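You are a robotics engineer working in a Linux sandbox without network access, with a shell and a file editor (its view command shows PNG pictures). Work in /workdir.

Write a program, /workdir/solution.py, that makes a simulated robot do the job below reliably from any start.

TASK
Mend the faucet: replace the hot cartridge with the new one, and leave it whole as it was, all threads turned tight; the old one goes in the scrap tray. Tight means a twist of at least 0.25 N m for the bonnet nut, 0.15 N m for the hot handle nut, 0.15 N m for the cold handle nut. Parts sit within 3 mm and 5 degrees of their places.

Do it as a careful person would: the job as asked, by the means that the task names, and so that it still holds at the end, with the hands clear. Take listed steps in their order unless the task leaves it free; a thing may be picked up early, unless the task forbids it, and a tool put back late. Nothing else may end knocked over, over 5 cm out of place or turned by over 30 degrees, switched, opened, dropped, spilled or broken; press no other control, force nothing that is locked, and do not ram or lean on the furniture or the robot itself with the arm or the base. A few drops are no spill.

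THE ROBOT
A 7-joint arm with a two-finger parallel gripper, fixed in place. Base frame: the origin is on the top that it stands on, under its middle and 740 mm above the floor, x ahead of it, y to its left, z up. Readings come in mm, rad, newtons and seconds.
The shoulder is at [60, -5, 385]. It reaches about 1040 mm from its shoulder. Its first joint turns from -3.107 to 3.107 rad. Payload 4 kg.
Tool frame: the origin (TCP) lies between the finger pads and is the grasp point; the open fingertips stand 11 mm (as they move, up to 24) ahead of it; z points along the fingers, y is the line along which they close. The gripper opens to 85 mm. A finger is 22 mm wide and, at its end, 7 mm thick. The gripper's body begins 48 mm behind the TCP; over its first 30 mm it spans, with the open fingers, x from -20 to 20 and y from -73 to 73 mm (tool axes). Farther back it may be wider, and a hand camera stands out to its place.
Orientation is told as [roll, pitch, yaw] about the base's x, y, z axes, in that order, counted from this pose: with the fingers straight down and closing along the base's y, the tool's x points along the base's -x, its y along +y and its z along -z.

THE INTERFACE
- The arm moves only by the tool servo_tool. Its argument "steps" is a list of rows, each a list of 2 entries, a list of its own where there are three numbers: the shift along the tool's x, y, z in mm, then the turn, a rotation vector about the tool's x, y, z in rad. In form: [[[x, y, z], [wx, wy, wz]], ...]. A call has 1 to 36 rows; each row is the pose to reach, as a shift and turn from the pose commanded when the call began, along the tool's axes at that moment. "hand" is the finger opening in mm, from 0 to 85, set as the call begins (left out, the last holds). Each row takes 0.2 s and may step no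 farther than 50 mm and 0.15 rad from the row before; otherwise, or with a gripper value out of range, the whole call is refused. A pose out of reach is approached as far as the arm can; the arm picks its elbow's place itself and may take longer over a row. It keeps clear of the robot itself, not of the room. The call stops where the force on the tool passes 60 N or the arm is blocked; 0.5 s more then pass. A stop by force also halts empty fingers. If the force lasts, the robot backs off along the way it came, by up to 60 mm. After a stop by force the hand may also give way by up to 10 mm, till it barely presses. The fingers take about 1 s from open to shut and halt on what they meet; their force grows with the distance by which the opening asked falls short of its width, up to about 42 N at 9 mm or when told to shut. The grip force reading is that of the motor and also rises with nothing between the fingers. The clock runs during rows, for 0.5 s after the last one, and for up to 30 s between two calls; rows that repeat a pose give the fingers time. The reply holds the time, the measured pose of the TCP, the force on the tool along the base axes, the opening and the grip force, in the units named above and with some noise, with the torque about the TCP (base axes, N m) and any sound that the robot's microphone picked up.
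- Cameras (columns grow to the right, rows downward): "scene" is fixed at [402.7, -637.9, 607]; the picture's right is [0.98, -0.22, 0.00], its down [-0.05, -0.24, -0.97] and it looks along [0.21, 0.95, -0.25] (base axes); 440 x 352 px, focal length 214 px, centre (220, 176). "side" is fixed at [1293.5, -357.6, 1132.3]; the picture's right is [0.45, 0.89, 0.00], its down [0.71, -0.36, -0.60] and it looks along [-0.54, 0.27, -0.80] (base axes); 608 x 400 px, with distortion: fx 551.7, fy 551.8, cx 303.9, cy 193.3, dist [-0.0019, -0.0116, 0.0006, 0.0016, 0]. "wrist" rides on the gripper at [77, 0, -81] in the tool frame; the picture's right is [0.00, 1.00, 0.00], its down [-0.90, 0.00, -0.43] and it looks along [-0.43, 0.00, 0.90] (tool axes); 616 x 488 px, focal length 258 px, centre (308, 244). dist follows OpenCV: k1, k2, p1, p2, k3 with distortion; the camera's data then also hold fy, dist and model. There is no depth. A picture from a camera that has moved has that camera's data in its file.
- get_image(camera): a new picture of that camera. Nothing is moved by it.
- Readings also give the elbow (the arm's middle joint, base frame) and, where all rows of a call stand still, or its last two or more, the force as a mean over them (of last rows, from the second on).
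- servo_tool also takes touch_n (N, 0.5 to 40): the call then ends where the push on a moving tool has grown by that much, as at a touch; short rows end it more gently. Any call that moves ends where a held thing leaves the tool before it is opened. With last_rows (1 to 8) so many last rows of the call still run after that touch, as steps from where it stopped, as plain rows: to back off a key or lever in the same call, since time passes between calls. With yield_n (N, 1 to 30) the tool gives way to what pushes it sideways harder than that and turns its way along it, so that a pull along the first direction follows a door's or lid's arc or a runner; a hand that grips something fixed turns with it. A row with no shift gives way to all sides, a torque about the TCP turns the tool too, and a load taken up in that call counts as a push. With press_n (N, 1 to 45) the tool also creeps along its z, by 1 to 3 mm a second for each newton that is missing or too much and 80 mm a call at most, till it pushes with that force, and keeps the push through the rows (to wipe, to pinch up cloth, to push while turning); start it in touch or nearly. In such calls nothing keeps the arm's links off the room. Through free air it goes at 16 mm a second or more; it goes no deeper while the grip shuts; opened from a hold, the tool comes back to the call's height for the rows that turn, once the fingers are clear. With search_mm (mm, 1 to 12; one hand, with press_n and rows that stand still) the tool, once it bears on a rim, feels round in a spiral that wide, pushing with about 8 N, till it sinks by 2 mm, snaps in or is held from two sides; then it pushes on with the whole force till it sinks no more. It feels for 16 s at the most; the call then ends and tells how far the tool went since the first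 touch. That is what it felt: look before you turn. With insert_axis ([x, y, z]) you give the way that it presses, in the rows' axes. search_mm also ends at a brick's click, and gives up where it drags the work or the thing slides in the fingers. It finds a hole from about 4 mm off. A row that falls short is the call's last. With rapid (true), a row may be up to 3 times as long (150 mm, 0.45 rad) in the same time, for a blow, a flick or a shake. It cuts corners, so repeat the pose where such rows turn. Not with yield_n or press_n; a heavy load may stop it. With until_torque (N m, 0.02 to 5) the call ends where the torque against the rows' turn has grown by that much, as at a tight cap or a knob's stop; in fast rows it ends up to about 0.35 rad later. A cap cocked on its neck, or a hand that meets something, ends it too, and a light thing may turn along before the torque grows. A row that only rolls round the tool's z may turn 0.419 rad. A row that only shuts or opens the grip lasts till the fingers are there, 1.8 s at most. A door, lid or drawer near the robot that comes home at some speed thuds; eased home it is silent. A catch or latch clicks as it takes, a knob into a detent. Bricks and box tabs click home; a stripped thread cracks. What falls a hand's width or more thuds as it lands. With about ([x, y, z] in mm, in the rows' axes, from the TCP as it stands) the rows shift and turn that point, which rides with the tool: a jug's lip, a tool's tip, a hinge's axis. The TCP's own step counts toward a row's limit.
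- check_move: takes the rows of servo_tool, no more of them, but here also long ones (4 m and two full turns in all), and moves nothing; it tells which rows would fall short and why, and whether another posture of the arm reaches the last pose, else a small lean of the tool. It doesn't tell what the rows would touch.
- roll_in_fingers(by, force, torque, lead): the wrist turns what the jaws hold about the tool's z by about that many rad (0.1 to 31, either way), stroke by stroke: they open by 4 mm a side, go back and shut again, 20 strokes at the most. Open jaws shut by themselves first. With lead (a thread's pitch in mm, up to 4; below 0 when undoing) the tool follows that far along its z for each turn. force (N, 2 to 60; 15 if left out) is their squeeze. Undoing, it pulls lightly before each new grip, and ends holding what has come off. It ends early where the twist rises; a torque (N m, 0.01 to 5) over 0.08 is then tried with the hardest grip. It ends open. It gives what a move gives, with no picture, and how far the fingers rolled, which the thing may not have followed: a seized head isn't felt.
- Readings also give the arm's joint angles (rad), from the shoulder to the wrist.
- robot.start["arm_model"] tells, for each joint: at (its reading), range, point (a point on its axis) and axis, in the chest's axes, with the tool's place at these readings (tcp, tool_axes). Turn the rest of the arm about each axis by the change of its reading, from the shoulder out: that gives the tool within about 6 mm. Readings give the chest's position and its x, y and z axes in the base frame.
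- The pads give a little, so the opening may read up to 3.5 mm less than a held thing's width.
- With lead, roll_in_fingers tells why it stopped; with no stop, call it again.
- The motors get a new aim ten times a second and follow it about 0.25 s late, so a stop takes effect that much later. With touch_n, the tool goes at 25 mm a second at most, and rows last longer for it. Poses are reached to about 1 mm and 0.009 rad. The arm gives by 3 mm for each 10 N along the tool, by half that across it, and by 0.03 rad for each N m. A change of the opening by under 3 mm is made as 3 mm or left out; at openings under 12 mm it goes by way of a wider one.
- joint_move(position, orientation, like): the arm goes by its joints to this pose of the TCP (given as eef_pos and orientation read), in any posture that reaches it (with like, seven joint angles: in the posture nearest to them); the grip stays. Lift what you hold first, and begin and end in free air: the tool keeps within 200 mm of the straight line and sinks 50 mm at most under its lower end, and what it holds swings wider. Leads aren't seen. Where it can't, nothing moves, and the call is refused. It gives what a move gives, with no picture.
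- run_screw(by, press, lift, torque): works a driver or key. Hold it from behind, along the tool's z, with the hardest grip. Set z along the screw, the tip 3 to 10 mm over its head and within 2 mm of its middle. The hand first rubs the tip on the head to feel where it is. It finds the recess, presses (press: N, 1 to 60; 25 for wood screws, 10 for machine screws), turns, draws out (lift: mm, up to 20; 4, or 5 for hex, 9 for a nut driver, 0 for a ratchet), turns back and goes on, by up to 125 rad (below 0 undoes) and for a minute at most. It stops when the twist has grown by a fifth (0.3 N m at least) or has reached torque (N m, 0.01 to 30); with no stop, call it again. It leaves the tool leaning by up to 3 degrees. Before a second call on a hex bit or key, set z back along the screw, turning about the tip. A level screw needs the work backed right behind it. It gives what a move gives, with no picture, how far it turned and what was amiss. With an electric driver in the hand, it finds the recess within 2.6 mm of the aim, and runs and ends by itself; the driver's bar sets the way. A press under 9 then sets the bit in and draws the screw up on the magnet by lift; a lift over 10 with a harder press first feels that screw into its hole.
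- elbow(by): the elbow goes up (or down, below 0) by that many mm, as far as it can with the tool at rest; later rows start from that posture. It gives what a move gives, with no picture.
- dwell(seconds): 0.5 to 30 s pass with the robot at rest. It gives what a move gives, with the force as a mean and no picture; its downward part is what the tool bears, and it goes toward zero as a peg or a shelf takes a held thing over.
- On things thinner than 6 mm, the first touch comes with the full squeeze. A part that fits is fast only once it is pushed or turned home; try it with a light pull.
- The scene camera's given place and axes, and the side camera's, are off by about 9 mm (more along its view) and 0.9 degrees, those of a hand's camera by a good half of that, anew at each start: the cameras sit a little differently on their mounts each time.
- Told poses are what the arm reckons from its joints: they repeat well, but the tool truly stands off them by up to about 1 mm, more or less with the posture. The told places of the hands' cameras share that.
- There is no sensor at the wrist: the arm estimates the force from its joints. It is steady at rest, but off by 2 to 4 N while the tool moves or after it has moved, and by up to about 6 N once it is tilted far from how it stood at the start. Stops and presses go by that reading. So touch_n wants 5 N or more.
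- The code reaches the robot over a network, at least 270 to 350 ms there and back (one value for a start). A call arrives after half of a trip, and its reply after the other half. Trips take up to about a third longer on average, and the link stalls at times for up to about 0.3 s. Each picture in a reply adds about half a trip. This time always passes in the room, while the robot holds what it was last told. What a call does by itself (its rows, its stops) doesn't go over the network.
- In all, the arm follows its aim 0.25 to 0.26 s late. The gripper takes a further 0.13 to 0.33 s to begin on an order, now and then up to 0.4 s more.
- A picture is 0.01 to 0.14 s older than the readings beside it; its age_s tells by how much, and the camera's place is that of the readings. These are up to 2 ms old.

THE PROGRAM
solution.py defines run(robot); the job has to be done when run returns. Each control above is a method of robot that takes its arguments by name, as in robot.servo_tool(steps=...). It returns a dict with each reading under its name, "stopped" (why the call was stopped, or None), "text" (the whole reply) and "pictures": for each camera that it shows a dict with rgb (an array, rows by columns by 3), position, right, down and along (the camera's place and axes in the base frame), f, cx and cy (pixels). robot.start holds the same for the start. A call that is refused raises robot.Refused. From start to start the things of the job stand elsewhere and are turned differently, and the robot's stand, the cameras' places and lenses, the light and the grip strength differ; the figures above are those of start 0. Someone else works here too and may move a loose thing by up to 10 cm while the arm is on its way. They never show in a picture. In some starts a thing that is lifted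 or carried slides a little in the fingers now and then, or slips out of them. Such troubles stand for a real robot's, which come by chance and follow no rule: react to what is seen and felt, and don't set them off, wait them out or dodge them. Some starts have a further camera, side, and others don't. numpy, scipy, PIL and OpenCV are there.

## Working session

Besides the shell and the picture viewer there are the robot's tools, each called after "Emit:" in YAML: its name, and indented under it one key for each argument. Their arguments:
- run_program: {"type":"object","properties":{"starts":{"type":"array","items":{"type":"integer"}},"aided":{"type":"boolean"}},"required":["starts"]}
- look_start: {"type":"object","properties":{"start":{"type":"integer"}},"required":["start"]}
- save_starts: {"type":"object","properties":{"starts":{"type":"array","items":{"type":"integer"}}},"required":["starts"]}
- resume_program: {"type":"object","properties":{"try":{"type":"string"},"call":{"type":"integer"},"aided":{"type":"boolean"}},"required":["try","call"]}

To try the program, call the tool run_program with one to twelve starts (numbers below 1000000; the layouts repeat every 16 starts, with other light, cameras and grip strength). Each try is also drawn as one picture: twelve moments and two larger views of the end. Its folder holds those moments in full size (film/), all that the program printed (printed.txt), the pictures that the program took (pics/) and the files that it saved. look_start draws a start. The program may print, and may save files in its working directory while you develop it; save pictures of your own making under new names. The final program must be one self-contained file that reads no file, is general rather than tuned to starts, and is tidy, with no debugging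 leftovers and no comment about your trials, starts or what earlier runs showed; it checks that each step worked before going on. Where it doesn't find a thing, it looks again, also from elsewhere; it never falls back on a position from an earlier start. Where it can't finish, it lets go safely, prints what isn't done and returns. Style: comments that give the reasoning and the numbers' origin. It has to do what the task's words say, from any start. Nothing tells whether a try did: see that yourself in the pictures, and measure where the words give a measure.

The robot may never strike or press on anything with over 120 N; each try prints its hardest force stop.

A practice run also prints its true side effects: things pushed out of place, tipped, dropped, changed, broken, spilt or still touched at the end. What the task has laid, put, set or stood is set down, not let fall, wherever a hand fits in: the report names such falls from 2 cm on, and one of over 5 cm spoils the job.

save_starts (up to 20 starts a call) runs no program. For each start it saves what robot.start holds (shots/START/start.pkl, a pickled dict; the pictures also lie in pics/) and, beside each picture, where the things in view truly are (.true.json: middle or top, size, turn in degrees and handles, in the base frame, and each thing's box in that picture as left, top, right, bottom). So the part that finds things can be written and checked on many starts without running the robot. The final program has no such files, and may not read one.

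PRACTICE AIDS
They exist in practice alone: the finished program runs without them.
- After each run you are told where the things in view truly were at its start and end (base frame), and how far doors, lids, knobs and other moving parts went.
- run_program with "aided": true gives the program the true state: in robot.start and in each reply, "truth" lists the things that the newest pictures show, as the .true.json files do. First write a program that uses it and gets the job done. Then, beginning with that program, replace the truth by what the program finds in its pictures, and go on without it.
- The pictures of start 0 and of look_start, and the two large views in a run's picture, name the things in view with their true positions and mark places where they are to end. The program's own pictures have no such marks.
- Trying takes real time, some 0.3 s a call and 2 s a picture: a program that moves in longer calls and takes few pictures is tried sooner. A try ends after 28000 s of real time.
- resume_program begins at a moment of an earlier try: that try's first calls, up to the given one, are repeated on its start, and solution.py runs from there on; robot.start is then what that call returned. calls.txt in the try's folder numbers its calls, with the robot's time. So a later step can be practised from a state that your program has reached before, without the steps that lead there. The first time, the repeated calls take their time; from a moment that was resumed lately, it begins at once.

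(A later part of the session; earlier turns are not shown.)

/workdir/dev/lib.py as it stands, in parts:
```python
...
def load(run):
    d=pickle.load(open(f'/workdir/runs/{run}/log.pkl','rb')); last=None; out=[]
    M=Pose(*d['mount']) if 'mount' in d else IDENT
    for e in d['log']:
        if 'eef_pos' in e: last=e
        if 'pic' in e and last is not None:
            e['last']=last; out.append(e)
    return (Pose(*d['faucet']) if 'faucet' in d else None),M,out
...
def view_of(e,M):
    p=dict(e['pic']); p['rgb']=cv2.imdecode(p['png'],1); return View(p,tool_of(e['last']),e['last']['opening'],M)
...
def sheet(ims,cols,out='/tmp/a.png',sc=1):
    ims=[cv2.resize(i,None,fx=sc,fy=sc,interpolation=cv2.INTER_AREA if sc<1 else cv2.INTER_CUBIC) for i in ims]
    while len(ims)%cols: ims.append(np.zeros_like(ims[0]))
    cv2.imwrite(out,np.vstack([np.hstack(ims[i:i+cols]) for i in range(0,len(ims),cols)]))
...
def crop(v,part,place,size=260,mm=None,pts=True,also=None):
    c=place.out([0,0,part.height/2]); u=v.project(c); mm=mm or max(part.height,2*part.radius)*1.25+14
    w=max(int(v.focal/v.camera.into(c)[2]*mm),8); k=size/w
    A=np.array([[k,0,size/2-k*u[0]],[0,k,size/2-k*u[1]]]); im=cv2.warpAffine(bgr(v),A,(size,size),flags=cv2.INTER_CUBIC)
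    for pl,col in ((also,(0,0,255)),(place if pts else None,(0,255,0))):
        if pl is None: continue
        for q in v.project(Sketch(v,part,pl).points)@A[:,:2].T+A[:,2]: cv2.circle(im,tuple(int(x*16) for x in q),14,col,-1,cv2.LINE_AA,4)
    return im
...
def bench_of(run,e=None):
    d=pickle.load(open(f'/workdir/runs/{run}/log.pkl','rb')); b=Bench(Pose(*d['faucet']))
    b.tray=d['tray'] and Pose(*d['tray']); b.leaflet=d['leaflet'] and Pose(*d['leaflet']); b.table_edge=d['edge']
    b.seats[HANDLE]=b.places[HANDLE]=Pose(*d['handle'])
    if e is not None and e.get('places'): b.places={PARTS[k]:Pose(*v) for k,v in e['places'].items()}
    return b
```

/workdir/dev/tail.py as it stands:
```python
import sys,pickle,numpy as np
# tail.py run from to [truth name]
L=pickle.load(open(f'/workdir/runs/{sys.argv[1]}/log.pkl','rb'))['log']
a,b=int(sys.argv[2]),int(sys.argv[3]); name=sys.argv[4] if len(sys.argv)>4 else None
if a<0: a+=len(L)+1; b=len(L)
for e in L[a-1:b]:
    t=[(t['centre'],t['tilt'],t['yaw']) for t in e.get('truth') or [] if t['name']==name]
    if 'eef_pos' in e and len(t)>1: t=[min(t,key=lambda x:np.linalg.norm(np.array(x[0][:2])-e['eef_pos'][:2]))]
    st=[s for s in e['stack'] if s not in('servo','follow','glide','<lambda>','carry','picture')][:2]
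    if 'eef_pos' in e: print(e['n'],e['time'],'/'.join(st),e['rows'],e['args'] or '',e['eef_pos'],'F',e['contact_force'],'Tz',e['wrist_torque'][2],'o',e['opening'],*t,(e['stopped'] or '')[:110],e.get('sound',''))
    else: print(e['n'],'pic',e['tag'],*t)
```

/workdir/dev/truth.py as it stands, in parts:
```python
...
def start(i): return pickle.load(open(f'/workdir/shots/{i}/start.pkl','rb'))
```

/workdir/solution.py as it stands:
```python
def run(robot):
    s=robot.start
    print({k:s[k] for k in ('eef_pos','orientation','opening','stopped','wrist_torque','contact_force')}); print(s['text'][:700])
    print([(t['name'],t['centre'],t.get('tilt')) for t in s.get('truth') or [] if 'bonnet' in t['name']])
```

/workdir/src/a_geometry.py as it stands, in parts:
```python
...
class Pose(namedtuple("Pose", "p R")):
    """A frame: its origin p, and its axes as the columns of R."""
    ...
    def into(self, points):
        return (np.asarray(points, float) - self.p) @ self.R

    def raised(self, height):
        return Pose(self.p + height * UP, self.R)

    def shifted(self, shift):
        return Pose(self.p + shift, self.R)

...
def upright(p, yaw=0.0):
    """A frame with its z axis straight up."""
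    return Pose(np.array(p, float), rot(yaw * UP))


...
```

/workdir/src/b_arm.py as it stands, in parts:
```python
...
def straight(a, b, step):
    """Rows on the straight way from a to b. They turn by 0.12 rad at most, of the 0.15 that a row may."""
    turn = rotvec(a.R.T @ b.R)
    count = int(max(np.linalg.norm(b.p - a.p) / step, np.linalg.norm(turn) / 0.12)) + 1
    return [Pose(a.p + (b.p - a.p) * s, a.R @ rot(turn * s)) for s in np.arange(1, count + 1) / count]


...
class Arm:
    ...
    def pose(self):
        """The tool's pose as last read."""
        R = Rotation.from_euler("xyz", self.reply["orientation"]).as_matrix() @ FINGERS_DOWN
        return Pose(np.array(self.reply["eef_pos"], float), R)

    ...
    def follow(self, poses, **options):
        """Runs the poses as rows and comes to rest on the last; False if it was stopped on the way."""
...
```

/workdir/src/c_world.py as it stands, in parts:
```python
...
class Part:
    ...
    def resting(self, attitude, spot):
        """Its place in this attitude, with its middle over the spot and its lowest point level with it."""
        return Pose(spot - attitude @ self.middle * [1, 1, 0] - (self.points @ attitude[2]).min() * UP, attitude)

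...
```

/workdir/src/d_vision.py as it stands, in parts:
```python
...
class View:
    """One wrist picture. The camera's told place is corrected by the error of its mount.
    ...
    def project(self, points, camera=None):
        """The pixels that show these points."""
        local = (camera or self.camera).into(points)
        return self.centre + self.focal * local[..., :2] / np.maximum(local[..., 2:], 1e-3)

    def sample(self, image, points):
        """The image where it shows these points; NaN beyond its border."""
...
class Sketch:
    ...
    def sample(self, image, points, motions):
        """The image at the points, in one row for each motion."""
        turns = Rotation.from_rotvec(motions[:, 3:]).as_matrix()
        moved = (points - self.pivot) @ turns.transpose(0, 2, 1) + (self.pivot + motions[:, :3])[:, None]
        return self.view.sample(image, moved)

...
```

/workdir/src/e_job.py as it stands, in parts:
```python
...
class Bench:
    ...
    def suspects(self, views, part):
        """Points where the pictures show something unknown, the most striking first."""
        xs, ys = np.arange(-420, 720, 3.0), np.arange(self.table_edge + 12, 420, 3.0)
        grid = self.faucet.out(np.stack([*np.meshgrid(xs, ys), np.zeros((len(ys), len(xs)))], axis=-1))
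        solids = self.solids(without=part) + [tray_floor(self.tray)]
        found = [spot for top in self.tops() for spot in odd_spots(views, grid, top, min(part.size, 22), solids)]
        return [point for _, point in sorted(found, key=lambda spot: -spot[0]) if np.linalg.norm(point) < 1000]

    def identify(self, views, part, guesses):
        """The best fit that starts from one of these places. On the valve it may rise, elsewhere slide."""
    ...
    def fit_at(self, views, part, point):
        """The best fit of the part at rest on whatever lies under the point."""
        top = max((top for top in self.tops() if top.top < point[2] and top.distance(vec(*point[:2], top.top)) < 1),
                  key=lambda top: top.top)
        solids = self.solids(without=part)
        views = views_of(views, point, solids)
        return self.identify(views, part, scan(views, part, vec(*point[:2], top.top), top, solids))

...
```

Emit:
resume_program:
  try: "036_start107"
  call: 279
  aided: true

```text
start 107: the program ran to its end; ended at 688 s after 0 calls; force stops 0; side effects: none; picture: runs/039_start107/film.png
truly, at the start (base frame, mm): new cartridge middle [430.0, 303.0, 40.0], turned 104.0 degrees; trim bell middle [325.0, 310.0, 83.0], turned 45.0 degrees; cross handle middle [325.0, 310.0, 121.0], turned 45.0 degrees; trim bell middle [467.0, 453.0, 83.0], turned 45.0 degrees; cross handle middle [467.0, 453.0, 121.0], turned 45.0 degrees; hot handle nut middle [325.0, 310.0, 135.0], turned 45.0 degrees; cold handle nut middle [467.0, 453.0, 135.0], turned 45.0 degrees; scrap tray inside top [621.0, 589.0, 4.0], turned -118.0 degrees; leaflet middle [31.0, 428.0, 133.0], turned 31.0 degrees
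truly, at the end (base frame, mm): new cartridge middle [325.0, 311.0, 96.0], turned 103.0 degrees; trim bell middle [330.0, 482.0, 28.0], turned 64.0 degrees; cross handle middle [234.0, 366.0, 7.0], turned 120.0 degrees; trim bell middle [467.0, 453.0, 83.0], turned 45.0 degrees; cross handle middle [467.0, 453.0, 121.0], turned 45.0 degrees; bonnet nut middle [325.0, 310.0, 79.0], turned 5.0 degrees; hot handle nut middle [256.0, 174.0, 7.0], turned 9.0 degrees; cold handle nut middle [467.0, 453.0, 135.0], turned 45.0 degrees; hot cartridge middle [603.0, 559.0, 44.0], turned 45.0 degrees; scrap tray inside top [621.0, 589.0, 4.0], turned -118.0 degrees; leaflet middle [31.0, 428.0, 133.0], turned 31.0 degrees; scrap tray middle [621.0, 589.0, 14.0], turned -118.0 degrees
{'eef_pos': [325.2, 309.4, 100.2], 'orientation': [0.002, -0.002, -1.286], 'opening': 57.5, 'stopped': 'the twist at the wrist rose to the torque asked for', 'wrist_torque': [-0.01, -0.21, 0.2], 'contact_force': [-0.1, 0.4, -0.6]}
time: 688.2
eef_pos: [325.2, 309.4, 100.2]
orientation: [0.002, -0.002, -1.286]
contact_force: [-0.1, 0.4, -0.6]
mean force: [-0.15, 0.44, -0.52]
wrist_torque: [-0.01, -0.21, 0.2]
opening: 57.5
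grasp_force: 0.0
joint angles: [0.632, 0.768, -0.328, 1.986, 0.522, 0.469, 0.51]
elbow: [298.0, 166.9, 688.9]
chest position: [0.1, -0.0, 384.9]
chest axes: [[1.0, 0.0, 0.0], [0.0, 1.0, 0.0], [0.0, 0.0, 1.0]]
fingers rolled: 0.017
strokes: 2
stopped: the twist at the wrist rose to the torque asked for
[('bonnet nut', [325.0, 310.0, 79.0], 0)]
```

Emit:
resume_program:
  try: "036_start107"
  call: 291
  aided: true

```text
start 107: the program ran to its end; ended at 740 s after 0 calls; force stops 0; side effects: none; picture: runs/040_start107/film.png
truly, at the start (base frame, mm): new cartridge middle [430.0, 303.0, 40.0], turned 104.0 degrees; trim bell middle [325.0, 310.0, 83.0], turned 45.0 degrees; cross handle middle [325.0, 310.0, 121.0], turned 45.0 degrees; trim bell middle [467.0, 453.0, 83.0], turned 45.0 degrees; cross handle middle [467.0, 453.0, 121.0], turned 45.0 degrees; hot handle nut middle [325.0, 310.0, 135.0], turned 45.0 degrees; cold handle nut middle [467.0, 453.0, 135.0], turned 45.0 degrees; scrap tray inside top [621.0, 589.0, 4.0], turned -118.0 degrees; leaflet middle [31.0, 428.0, 133.0], turned 31.0 degrees
truly, at the end (base frame, mm): new cartridge middle [325.0, 311.0, 96.0], turned 103.0 degrees; trim bell middle [330.0, 482.0, 28.0], turned 64.0 degrees; cross handle middle [234.0, 366.0, 7.0], turned 120.0 degrees; trim bell middle [467.0, 453.0, 83.0], turned 45.0 degrees; cross handle middle [467.0, 453.0, 121.0], turned 45.0 degrees; bonnet nut middle [325.0, 310.0, 79.0], turned 2.0 degrees; hot handle nut middle [256.0, 174.0, 7.0], turned 9.0 degrees; hot cartridge middle [603.0, 559.0, 44.0], turned 45.0 degrees; scrap tray inside top [621.0, 589.0, 4.0], turned -118.0 degrees; leaflet middle [31.0, 428.0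, 133.0], turned 31.0 degrees; scrap tray middle [621.0, 589.0, 14.0], turned -118.0 degrees
{'eef_pos': [324.9, 309.4, 100.2], 'orientation': [0.0, 0.0, 1.005], 'opening': 57.3, 'stopped': None, 'wrist_torque': [-0.09, -0.02, -0.16], 'contact_force': [0.1, 0.0, -1.9]}
time: 739.8
eef_pos: [324.9, 309.4, 100.2]
orientation: [0.0, 0.0, 1.005]
contact_force: [0.1, 0.0, -1.9]
mean force: [0.19, 0.2, -1.89]
wrist_torque: [-0.09, -0.02, -0.16]
opening: 57.3
grasp_force: 0.0
joint angles: [1.281, 0.806, 0.616, 2.014, -0.843, 0.592, -2.211]
elbow: [154.0, 291.9, 672.9]
chest position: [0.1, -0.0, 384.9]
chest axes: [[1.0, 0.0, 0.0], [0.0, 1.0, 0.0], [0.0, 0.0, 1.0]]
fingers rolled: 3.997
strokes: 2
[('bonnet nut', [325.0, 310.0, 79.0], 0)]
```

```bash
cd /workdir && cat dev/py; cat >> dev/lib.py <<'E'
def file_view(run,n,M,opening=60):
    import json
    f=f'/workdir/runs/{run}/pics/{n:03d}_wrist'; d=json.load(open(f+'.json')); d['rgb']=cv2.imread(f+'.png')[...,::-1]
    A=Rotation.from_matrix(np.column_stack([d['right'],d['down'],d['along']])).as_matrix()
    C=Rotation.from_matrix(np.column_stack([[0,1,0],[-0.903,0,-0.43],[-0.43,0,0.903]])).as_matrix()
    R=A@C.T
    return View(d,Pose(np.array(d['position'])-R@CAMERA,R),opening,M)
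E
dev/py <<'E'
F,M,_=load('037_start105'); b=bench_of('037_start105')
b.places={BELL:upright([406,40,0]),HANDLE:upright([276,167,0],np.radians(76)),BONNET:upright([326,-51,0]),NUT:upright([326,33,0]),OLD:upright([704,437,4])}
P=vec(491,325,11)
print(b.faucet.into(P), b.faucet.into(b.leaflet.p))
for ns in ((317,321,325),(328,332,336),(340,347,351),(355,359,363)):
    vs=[file_view('036_start105',n,M,37) for n in ns]
    print(ns,[np.round(v.camera.p).tolist() for v in vs])
    S=b.suspects(vs,NEW); print('  suspects',[np.round(b.faucet.into(s)).tolist() for s in S[:6]])
    for s in S[:6]:
        if np.linalg.norm(s-P)<80:
            f=b.fit_at(vs,NEW,s); print('   fit',f.place and (np.round(f.place.out(NEW.middle)),np.round(f.place.axis,2)),np.round(f[1:],2))
    for a in (80,90,100):
      t=NEW.resting(rot(np.radians(a)*UP)@rot([0,np.pi/2,0]),P*[1,1,0])
      f=b.identify(vs,NEW,[t]); print('  true',np.round(f.place.out(NEW.middle)),np.round(f.place.axis,2),np.round(f[1:],2))
E
```

```text
#!/bin/sh
# runs python code from stdin with lib loaded
cd /workdir && rm -f /tmp/a.png && (echo "exec(open('/workdir/dev/lib.py').read())"; cat) > /tmp/_s.py && python3 /tmp/_s.py "$@"
[177.75896924  42.26839211  11.        ] [ 73. 145.   0.]
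(317, 321, 325) [[477.0, 265.0, 271.0], [467.0, 378.0, 270.0], [355.0, 387.0, 271.0]]
  suspects [[189.0, 52.0, 22.0], [12.0, -26.0, 75.0], [-21.0, 49.0, 75.0], [36.0, -131.0, 22.0], [129.0, -110.0, 22.0], [60.0, -23.0, 75.0]]
   fit (array([493., 353.,  11.]), array([-0.21, -0.98,  0.  ])) [-17.79   0.12   0.85]
  true [490. 326.  11.] [0.03 1.   0.  ] [109.78   0.28   0.44]
  true [490. 326.  11.] [0.03 1.   0.  ] [110.09   0.28   0.44]
  true [490. 326.  11.] [0.03 1.   0.  ] [110.14   0.28   0.44]
(328, 332, 336) [[352.0, 375.0, 271.0], [465.0, 366.0, 271.0], [473.0, 252.0, 271.0]]
  suspects [[15.0, -26.0, 75.0], [189.0, 52.0, 22.0], [-27.0, 49.0, 75.0], [27.0, -128.0, 22.0], [-54.0, -146.0, 22.0], [189.0, -35.0, 75.0]]
   fit (array([492., 355.,  11.]), array([-0.39, -0.92,  0.  ])) [-42.26   0.13   0.89]
  true [490. 326.  11.] [0.03 1.   0.  ] [109.53   0.29   0.42]
  true [490. 326.  11.] [0.03 1.   0.  ] [109.49   0.29   0.42]
  true [490. 326.  11.] [0.03 1.   0.  ] [109.63   0.29   0.42]
(340, 347, 351) [[496.0, 327.0, 181.0], [551.0, 378.0, 258.0], [449.0, 395.0, 258.0]]
  suspects [[-48.0, 1.0, 75.0], [198.0, 52.0, 22.0], [18.0, 49.0, 75.0], [93.0, -146.0, 22.0], [-237.0, 19.0, 22.0], [6.0, 97.0, 22.0]]
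   fit (array([495., 349.,  11.]), array([-0.4 , -0.92,  0.  ])) [-24.75   0.12   0.76]
  true [490. 326.  11.] [0.03 1.   0.  ] [93.97  0.29  0.34]
  true [490. 325.  11.] [0.03 1.   0.  ] [93.92  0.29  0.34]
  true [490. 326.  11.] [0.03 1.   0.  ] [93.81  0.29  0.34]
(355, 359, 363) [[491.0, 516.0, 270.0], [605.0, 509.0, 270.0], [616.0, 396.0, 271.0]]
  suspects [[204.0, 52.0, 22.0], [-21.0, 13.0, 75.0], [-48.0, -20.0, 75.0], [312.0, -134.0, 22.0], [30.0, -20.0, 75.0], [-12.0, -50.0, 75.0]]
   fit (array([482., 313.,  11.]), array([-0.56, -0.83,  0.  ])) [28.46  0.23  0.44]
  true [490. 326.  11.] [0.02 1.   0.  ] [32.75  0.18  0.4 ]
  true [490. 326.  11.] [0.02 1.   0.  ] [31.84  0.18  0.4 ]
  true [490. 326.  11.] [0.03 1.   0.  ] [31.48  0.18  0.4 ]
```

```bash
cd /workdir && python3 - <<'E'
import pickle,glob,numpy as np
for run in ['037_start105','037_start107']:
    L=pickle.load(open(f'/workdir/runs/{run}/log.pkl','rb'))['log']
    for i,e in enumerate(L):
        if e['call']=='dwell':
            print(run,'dwell at',e['n'])
            import subprocess
            print(subprocess.run(['python3','dev/tail.py',run,str(e['n']-5),str(e['n']+5),'new cartridge'],capture_output=True,text=True).stdout[:1900])
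E
```

```text
037_start105 dwell at 244
239 498.7 grip/close_on 1 {'hand': 0.0} [388.4, 263.3, 75.2] F [0.7, 1.8, -0.7] Tz 0.24 o 12.7 ([398.0, 254.0, 40.0], 0, 173.0)  
240 pic  ([398.0, 254.0, 40.0], 0, 173.0)
241 502.9 mind_elbow/lift_off 0 {'by': 300} [388.3, 263.3, 75.2] F [-1.1, 0.0, -0.8] Tz 0.24 o 12.7 ([398.0, 254.0, 40.0], 0, 173.0)  
242 504.9 lift_off/take 6  [388.0, 264.4, 75.0] F [15.9, -16.8, -8.6] Tz 0.24 o 12.7 ([398.0, 254.0, 40.0], 0, 173.0)  
243 506.1 lift_off/take 6  [375.6, 284.7, 91.1] F [0.2, -0.8, -1.5] Tz 0.09 o 0.0 ([398.0, 254.0, 40.0], 0, 173.0) stopped in row 3: the held thing left the tool; the commanded pose is now the measured one 
244 509.0 wait/persist 0 {'seconds': 2} [375.8, 284.6, 91.0] F [0.4, -0.9, -1.2] Tz 0.09 o 0.0 ([398.0, 254.0, 40.0], 0, 173.0)  
245 510.7 grip/free_hand 1 {'hand': 20.0} [375.8, 284.6, 91.0] F [0.4, -0.8, -1.2] Tz 0.08 o 20.0 ([398.0, 254.0, 40.0], 0, 173.0)  
246 512.7 line/back_off 6  [361.9, 298.9, 131.7] F [-0.1, -0.3, -1.5] Tz 0.15 o 20.0 ([398.0, 254.0, 40.0], 0, 173.0)  
247 514.8 travel/look_from 6  [381.8, 289.8, 169.4] F [-1.5, 0.3, -0.5] Tz 0.09 o 20.0 ([398.0, 254.0, 40.0], 0, 173.0)  
248 516.4 travel/look_from 4  [383.8, 278.4, 194.3] F [-1.0, 0.0, -1.6] Tz 0.05 o 20.0 ([398.0, 254.0, 40.0], 0, 173.0)  
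249 pic  ([398.0, 254.0, 40.0], 0, 173.0)

037_start105 dwell at 280
275 583.4 line/settle 2  [379.9, 272.2, 102.2] F [-1.3, 0.9, -0.4] Tz 0.05 o 36.9 ([398.0, 254.0, 40.0], 0, 173.0)  
276 586.0 feel/go_round 9 {'touch_n': 8} [389.6, 263.3, 74.3] F [-0.3, 1.4, -0.1] Tz 0.05 o 36.9 ([398.0, 254.0, 40.0], 0, 173.0)  
277 587.7 grip/close_on 1 {'hand': 0.0} [389.0, 263.0, 74.2] F [-1.9, 0.1, 0.7] Tz -0.02 o 12.7 ([398.0, 254.0, 40.0], 0, 173.0)  
278 pic  ([398.0, 254.0, 40.0], 0, 173.0)
279 592.5 lift_off/take 6  [372.1, 274.1, 77.6] F [-0.3, 0.7, -0.8] Tz 0.13 o 0.0 ([398.0, 254.0, 40.0], 0, 173.0) stopped in row 6: the held thing left the tool; the commanded pose is now the measured one 
280 595.4 wait/persist 0 {'seconds': 2} [372.1, 273.9, 77.6] F [-0.3, 0.8, -0.6] Tz 0.13 o 0.0 ([398.0, 254.0, 40.0], 0, 173.0)  
281 596.8 grip/free_hand 1 {'hand': 20.0} [372.1, 273.9, 77.6] F [-0.3, 0.8, -0.7] Tz 0.13 o 20.0 ([398.0, 254.0, 40.0], 0, 173.0)  
282 598.4 mind_elbow/line 0 {'by': 300} [372.2, 274.0, 77.6] F [-0.6, 0.5, -0.9] Tz 0.13 o 20.0 ([398.0, 254.0, 40.0], 0, 173.0)  
283 600.5 line/back_off 6  [358.3, 288.0, 118.1] F [-1.4, 0.7, -1.7] Tz 0.09 o 20.0 ([398.0, 254.0, 40.0], 0, 173.0)  
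284 602.6 travel/look_from 6  [378.2, 278.5, 163.9] F [-0.3, 0.4, -0.2] Tz 0.18 o 20.0 ([398.0, 254.0, 40.0], 0, 173.0)  
285 604.2 travel/look_from 4  [380.0, 267.6, 194.5] F [-1.7, 0.3, -1.5] Tz 0.02 o 20.0 ([398.0, 254.0, 40.0], 0, 173.0)  

037_start105 dwell at 318
313 674.9 feel/go_round 9 {'touch_n': 8} [388.5, 262.4, 74.4] F [-1.5, -0.5, -1.2] Tz 0.2 o 36.9 ([398.0, 254.0, 40.0], 0, 173.0)  
314 676.7 grip/close_on 1 {'hand': 0.0} [388.7, 262.9, 74.6] F [-0.9, 0.2, -1.2] Tz 0.15 o 12.7 ([398.0, 254.0, 40.0], 0, 173.0)  
315 pic  ([398.0, 254.0, 40.0], 0, 174.0)
316 681.5 lift_off/take 6  [387.5, 264.6, 74.4] F [18.3, -15.3, -6.0] Tz 0.16 o 12.7 ([397.0, 254.0, 40.0], 0, 173.0)  
317 682.9 lift_off/take 6  [375.2, 284.3, 89.5] F [0.3, 0.5, -1.3] Tz 0.05 o 0.0 ([397.0, 254.0, 40.0], 0, 173.0) stopped in row 3: the held thing left the tool; the commanded pose is now the measured one 
318 685.7 wait/persist 0 {'seconds': 2} [375.2, 284.3, 89.5] F [0.3, 0.2, -1.1] Tz 0.03 o 0.0 ([397.0, 254.0, 40.0], 0, 173.0)  
319 687.4 grip/free_hand 1 {'hand': 20.0} [375.2, 284.3, 89.5] F [0.2, 0.1, -1.1] Tz 0.04 o 20.0 ([397.0, 254.0, 40.0], 0, 173.0)  
320 688.5 mind_elbow/line 0 {'by': 300} [375.2, 284.3, 89.5] F [0.3, 0.3, -1.1] Tz 0.03 o 20.0 ([397.0, 254.0, 40.0], 0, 173.0)  
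321 690.5 line/back_off 6  [361.5, 298.6, 130.1] F [0.3, 0.3, -1.6] Tz 0.15 o 20.0 ([397.0, 254.0, 40.0], 0, 173.0)  
322 691.7 mind_elbow/travel 0 {'by': 300} [361.6, 298.4, 130.0] F [0.3, 0.2, -1.6] Tz 0.16 o 20.0 ([397.0, 254.0, 40.0], 0, 173.0)  
323 693.8 travel/look_from 6  [381.4, 289.8, 168.6] F [-0.9, 0.4, -1.8] Tz 0.01 o 20.0 ([397.0, 254.0, 40.0], 0, 173.0)  

037_start105 dwell at 515
510 1103.3 lift_off/take 5  [273.3, 171.4, 89.1] F [-0.7, 0.3, -1.8] Tz 0.05 o 31.2 ([396.0, 169.0, 95.0], 0, -110.0)  
511 1105.7 travel/put_on 6  [273.7, 171.5, 172.8] F [-1.6, -0.2, -2.0] Tz 0.08 o 31.2 ([396.0, 169.0, 95.0], 0, -110.0)  
512 1107.8 travel/put_on 6  [324.1, 175.3, 192.2] F [-1.5, 0.7, -1.4] Tz 0.08 o 31.2 ([396.0, 169.0, 95.0], 0, -110.0)  
513 1109.8 travel/put_on 6  [394.5, 169.2, 196.6] F [-0.1, 0.7, -1.0] Tz 0.0 o 31.2 ([396.0, 169.0, 95.0], 0, -110.0)  
514 pic  ([396.0, 169.0, 95.0], 0, -110.0)
515 1113.2 wait/persist 0 {'seconds': 2} [394.3, 169.3, 196.6] F [-0.2, 0.6, -1.0] Tz 0.01 o 31.2 ([396.0, 169.0, 95.0], 0, -110.0)  
516 1114.4 shove/lift_off 2  [394.3, 169.3, 196.6] F [-0.1, 0.5, -1.1] Tz 0.0 o 31.2 ([396.0, 169.0, 95.0], 0, -110.0)  
517 1115.6 line/lift_off 2  [394.3, 169.3, 196.6] F [-0.2, 0.6, -1.1] Tz 0.01 o 31.2 ([396.0, 169.0, 95.0], 0, -110.0)  
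518 1118.5 travel/set_down 6  [340.3, 176.0, 192.4] F [-0.2, -0.2, -0.3] Tz 0.04 o 31.2 ([396.0, 169.0, 95.0], 0, -110.0)  
519 1120.5 travel/set_down 6  [270.8, 171.4, 170.4] F [-1.4, 0.4, 0.0] Tz 0.11 o 31.2 ([396.0, 169.0, 95.0], 0, -110.0)  
520 1122.6 travel/set_down 6  [271.2, 171.8, 83.8] F [-0.2, -0.5, -1.3] Tz 0.07 o 31.2 ([396.0, 169.0, 95.0], 0, -110.0)  

037_start107 dwell at 194
189 436.5 line/settle 2  [441.0, 265.2, 82.2] F [-1.5, 0.2, -2.2] Tz -0.08 o 36.8 ([430.0, 303.0, 40.0], 0, 104.0)  
190 439.3 feel/go_round 10 {'touch_n': 8} [433.9, 290.0, 60.7] F [-2.0, 0.7, -1.2] Tz 0.17 o 36.4 ([430.0, 303.0, 40.0], 0, 104.0)  
191 440.9 grip/close_on 1 {'hand': 0.0} [434.1, 289.9, 60.9] F [-1.8, 0.6, -1.2] Tz 0.19 o 12.7 ([430.0, 303.0, 40.0], 0, 104.0)  
192 pic  ([430.0, 303.0, 40.0], 0, 104.0)
193 446.6 lift_off/take 15  [434.1, 264.8, 104.2] F [-0.2, 1.6, -4.1] Tz 0.0 o 8.0 ([431.0, 276.0, 57.0], 0, 96.0) stopped in row 12: the held thing left the tool; the commanded pose is now the measured one 
194 449.4 wait/persist 0 {'seconds': 2} [434.1, 264.7, 104.0] F [-0.2, 1.5, -4.1] Tz 0.0 o 8.0 ([430.0, 276.0, 56.0], 0, 96.0)  
195 454.0 lift_off/free_hand 9  [434.1, 264.8, 167.7] F [-0.2, 0.9, -4.2] Tz 0.23 o 8.0 ([430.0, 276.0, 120.0], 0, 96.0)  
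196 pic  ([430.0, 276.0, 120.0], 0, 96.0)
197 459.8 travel/set_down 17  [419.5, 245.6, 100.6] F [0.1, 1.4, -0.6] Tz 0.3 o 8.0 ([425.0, 257.0, 53.0], 0, 51.0)  
198 461.0 line/settle 2  [419.9, 245.6, 96.1] F [-0.1, 1.2, -0.9] Tz 0.2 o 8.0 ([425.0, 257.0, 48.0], 0, 51.0)  
199 463.3 feel/set_down 22 {'touch_n': 6.0} [419.5, 246.4, 87.5] F [-0.3, 0.7, 0.4] Tz 0.11 o 8.0 ([425.0, 257.0, 40.0], 0, 51.0) stopped in row 7: the force on the tool changed by as much as was asked; the commanded pose now lies on the ro 
```

```bash
cd /workdir && python3 - <<'E'
import pickle,glob,numpy as np,os
for f in sorted(glob.glob('/workdir/runs/03[0-7]*/log.pkl')):
    run=f.split('/')[-2]
    L=pickle.load(open(f,'rb'))['log']; out=[]
    for i,e in enumerate(L):
        if 'lift_off' in e['stack'] and 'take' in e['stack'] and 'eef_pos' in e and e['call']=='servo_tool':
            t=[t for t in e.get('truth') or [] if t['name']=='new cartridge']
            if t and np.linalg.norm(np.array(t[0]['centre'][:2])-e['eef_pos'][:2])<40 and abs(e['opening']-12.7)<13:
                p=[x for x in L[:i] if 'eef_pos' in x][-1]
                out.append(f"   {e['n']} r{e['rows']} d={np.round(np.subtract(e['eef_pos'],p['eef_pos'])).tolist()} F={e['contact_force']} o={e['opening']} {t[0]['centre']} t{t[0]['tilt']} gap {e['eef_pos'][2]-t[0]['centre'][2]:.0f}/{p['eef_pos'][2]-40:.0f}")
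    if out and int(run.split('start')[1])%16 in (9,11): print(run); print('\n'.join(out[:9]))
E
dev/py <<'E'
F,M,E=load('037_start105'); b=bench_of('037_start105')
ims=[]
for e in E:
    if e['n'] in (240,249,278) or 25<e['n']<45:
        v=view_of(e,M); ims.append(crop(v,NEW,upright([398,254,0]),400,130,pts=False))
sheet(ims[:6],3)
E
```

```text
034_start57
   246 r6 d=[-11.0, 16.0, 3.0] F=[-0.1, 1.7, 2.3] o=7.6 [392.0, 265.0, 40.0] t0 gap 38/35
   248 r6 d=[-2.0, 4.0, 34.0] F=[1.0, 1.6, -0.1] o=7.6 [390.0, 270.0, 74.0] t1 gap 38/38
   250 r4 d=[-0.0, -0.0, 26.0] F=[0.3, 1.1, -0.3] o=7.6 [390.0, 270.0, 100.0] t1 gap 38/72
   282 r6 d=[-0.0, 0.0, 28.0] F=[1.1, 3.3, -0.7] o=12.9 [576.0, 449.0, 68.0] t1 gap 23/22
   283 r5 d=[0.0, -1.0, 35.0] F=[-0.8, 3.1, -0.8] o=12.9 [577.0, 449.0, 103.0] t1 gap 22/51
034_start59
   205 r15 d=[0.0, -26.0, 63.0] F=[0.5, -1.1, -4.4] o=12.9 [430.0, 277.0, 102.0] t0 gap 22/21
   226 r10 d=[0.0, -0.0, 63.0] F=[-1.4, -2.2, -0.7] o=12.9 [404.0, 239.0, 103.0] t0 gap 22/22
035_start9
   685 r6 d=[-5.0, 9.0, 21.0] F=[0.9, 1.2, 0.9] o=8.0 [395.0, 261.0, 54.0] t1 gap 41/35
   686 r6 d=[-0.0, 0.0, 42.0] F=[0.5, 0.9, -1.6] o=8.0 [395.0, 261.0, 97.0] t1 gap 41/55
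   720 r6 d=[0.0, -1.0, 29.0] F=[1.5, 1.0, -0.3] o=12.8 [330.0, 29.0, 69.0] t0 gap 22/21
   721 r5 d=[-0.0, 0.0, 35.0] F=[0.9, 1.8, -0.6] o=12.8 [330.0, 29.0, 103.0] t0 gap 22/51
037_start105
   242 r6 d=[-0.0, 1.0, -0.0] F=[15.9, -16.8, -8.6] o=12.7 [398.0, 254.0, 40.0] t0 gap 35/35
   243 r6 d=[-12.0, 20.0, 16.0] F=[0.2, -0.8, -1.5] o=0.0 [398.0, 254.0, 40.0] t0 gap 51/35
   279 r6 d=[-17.0, 11.0, 3.0] F=[-0.3, 0.7, -0.8] o=0.0 [398.0, 254.0, 40.0] t0 gap 38/34
   316 r6 d=[-1.0, 2.0, -0.0] F=[18.3, -15.3, -6.0] o=12.7 [397.0, 254.0, 40.0] t0 gap 34/35
   317 r6 d=[-12.0, 20.0, 15.0] F=[0.3, 0.5, -1.3] o=0.0 [397.0, 254.0, 40.0] t0 gap 50/34
   355 r6 d=[-18.0, 10.0, 3.0] F=[-0.9, 0.8, -1.0] o=8.1 [384.0, 260.0, 40.0] t0 gap 37/35
   357 r6 d=[-4.0, 3.0, 40.0] F=[-0.5, -0.1, -1.6] o=8.1 [380.0, 262.0, 80.0] t0 gap 37/37
   359 r3 d=[0.0, 0.0, 20.0] F=[-0.9, 0.6, -1.4] o=8.1 [380.0, 263.0, 100.0] t0 gap 37/77
   391 r6 d=[-1.0, 0.0, 29.0] F=[-1.1, 0.0, -0.7] o=12.7 [574.0, 449.0, 68.0] t0 gap 23/22
037_start107
   193 r15 d=[0.0, -25.0, 43.0] F=[-0.2, 1.6, -4.1] o=8.0 [431.0, 276.0, 57.0] t0 gap 47/21
   215 r10 d=[0.0, 0.0, 63.0] F=[0.5, 1.2, -2.5] o=12.7 [424.0, 257.0, 103.0] t0 gap 22/22
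```

View /tmp/a.png

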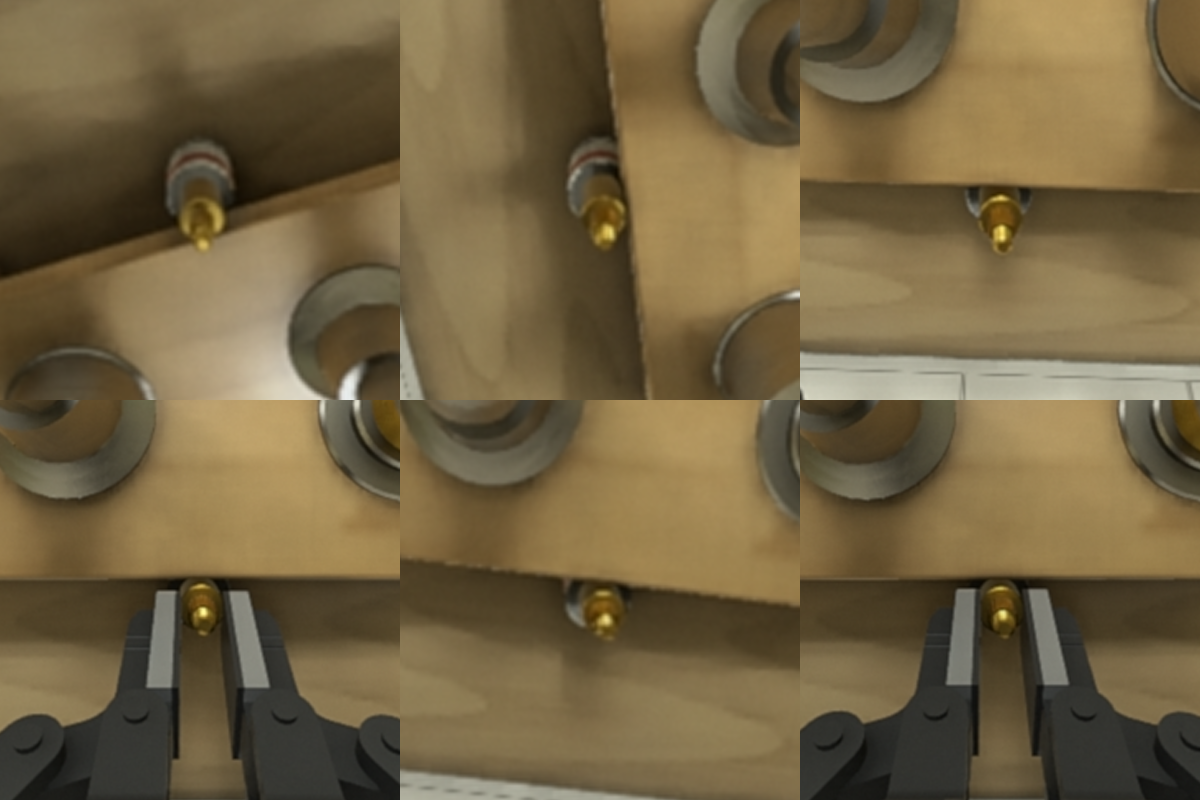

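```bash
cd /workdir && cat > dev/t9.py <<'E'
def run(robot):
    arm=Arm(robot); start=arm.pose; out=vec(-0.707,0.707,0)
    def show(tag):
        robot.get_image(camera='wrist'); r=robot.dwell(seconds=0.5)
        t=[t for t in r['truth'] if t['name']=='new cartridge']
        print(tag,np.round(arm.pose.p-start.p,1),r['contact_force'],r['opening'],[(x['centre'],x['tilt']) for x in t])
    for d in (0,3,6,10,20):
        arm.follow(straight(arm.aim,start.shifted(d*out),5)); show(d)
    for d in (10,3,0):
        arm.follow(straight(arm.aim,start.shifted(d*out),5)); show(d)
    for h in (1,2,3,4):
        arm.follow(straight(arm.aim,start.raised(h),5)); show(('up',h))
E
cat src/a*.py src/b*.py dev/t9.py > solution.py
```

```text
(no output)
```

Emit:
resume_program:
  try: "037_start105"
  call: 241
  aided: true

```text
start 105: the program ran to its end; ended at 541 s after 36 calls; force stops 0; side effects: faucet hot cartridge is still touched; picture: runs/041_start105/film.png
truly, at the start (base frame, mm): new cartridge middle [398.0, 254.0, 40.0], turned 173.0 degrees; trim bell middle [395.0, 169.0, 83.0], turned 45.0 degrees; cross handle middle [395.0, 169.0, 121.0], turned 45.0 degrees; trim bell middle [538.0, 312.0, 83.0], turned 45.0 degrees; cross handle middle [538.0, 312.0, 121.0], turned 45.0 degrees; hot handle nut middle [395.0, 169.0, 135.0], turned 45.0 degrees; cold handle nut middle [538.0, 312.0, 135.0], turned 45.0 degrees; scrap tray inside top [714.0, 430.0, 4.0], turned 74.0 degrees; leaflet middle [277.0, 392.0, 133.0], turned 45.0 degrees
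truly, at the end (base frame, mm): new cartridge middle [399.0, 254.0, 40.0], turned 173.0 degrees; trim bell middle [390.0, 56.0, 28.0], turned 105.0 degrees; cross handle middle [273.0, 171.0, 7.0], turned 76.0 degrees; trim bell middle [538.0, 312.0, 83.0], turned 45.0 degrees; cross handle middle [538.0, 312.0, 121.0], turned 45.0 degrees; bonnet nut middle [474.0, 97.0, 15.0], turned -66.0 degrees; hot handle nut middle [325.0, 34.0, 7.0], turned -14.0 degrees; cold handle nut middle [538.0, 312.0, 135.0], turned 45.0 degrees; hot cartridge middle [704.0, 438.0, 44.0], turned 44.0 degrees; scrap tray inside top [714.0, 430.0, 4.0], turned 74.0 degrees; leaflet middle [277.0, 392.0, 133.0], turned 45.0 degrees; scrap tray middle [714.0, 430.0, 14.0], turned 74.0 degrees
0 [0. 0. 0.] [-1.2, 0.1, -0.6] 12.7 [([398.0, 254.0, 40.0], 0)]
3 [-0.1  0.  -0.1] [3.0, -2.1, -0.7] 12.7 [([398.0, 254.0, 40.0], 0)]
6 [-0.2  0.2 -0.1] [5.1, -3.8, -0.8] 12.7 [([398.0, 254.0, 40.0], 0)]
10 [-0.5  0.4 -0.2] [10.6, -6.2, -0.7] 12.7 [([398.0, 254.0, 40.0], 0)]
20 [-13.5  14.5   1.7] [0.1, 1.1, 2.7] 8.1 [([388.0, 264.0, 40.0], 0)]
10 [-6.7  7.5  2. ] [-1.1, 1.9, 3.4] 8.1 [([395.0, 258.0, 40.0], 0)]
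3 [-4.   4.7  2.1] [-6.2, 3.2, 5.5] 8.1 [([398.0, 255.0, 40.0], 1)]
0 [-3.6  4.2  2.3] [-7.4, 4.9, 5.5] 8.1 [([398.0, 254.0, 40.0], 2)]
('up', 1) [-3.   3.8  2.2] [-7.0, 4.9, 5.1] 8.1 [([398.0, 254.0, 40.0], 2)]
('up', 2) [-2.8  3.6  2.2] [-6.4, 5.4, 2.7] 8.1 [([399.0, 254.0, 40.0], 2)]
('up', 3) [-2.7  3.5  2.2] [-5.9, 5.8, 0.2] 8.1 [([399.0, 254.0, 40.0], 2)]
('up', 4) [-2.6  3.4  2.2] [-6.3, 5.0, -1.7] 8.1 [([399.0, 254.0, 40.0], 2)]
```

```bash
cd /workdir && dev/py <<'E'
F,M,E=load('037_start105')
c=[]
for e in E:
    v=view_of(e,M); q=F.into(v.camera.p)
    for side in (1,-1):
        ang=np.degrees(np.arctan2(side*q[1]-50,q[2]-45)); u=v.project(F.out([np.clip(q[0],0,200),50*side,45]))
        if ang>25 and 30<u[0]<580 and 30<u[1]<330: c.append((np.sin(np.radians(ang))/np.hypot(side*q[1]-50,q[2]-45),e['n'],side,np.round(q),v))
c.sort(key=lambda x:-x[0]); ims=[]
for _,n,side,q,v in c[:4]:
    print(n,side,q)
    xs=np.arange(-60,260,0.25); zs=np.arange(62,15,-0.25)
    g=F.out(np.stack([np.tile(xs,(len(zs),1)),np.full((len(zs),len(xs)),50.*side),np.tile(zs[:,None],(1,len(xs)))],-1))
    im=np.nan_to_num(v.sample(v.rgb,g))[...,::-1]; im=np.ascontiguousarray(np.clip(im*1.4,0,255).astype(np.uint8))
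    for z in (53,39,33):
        y=int((62-z)*4); im[y,::16]=(0,255,0); im[y,1::16]=(0,255,0); cv2.putText(im,str(z),(2,y),0,0.4,(0,255,0))
    ims.append(im)
sheet(ims,1)
E
```

```text
381 1 [328. 127. 201.]
257 1 [ 82. 182. 271.]
333 1 [ 82. 182. 271.]
294 1 [ 73. 176. 271.]
```

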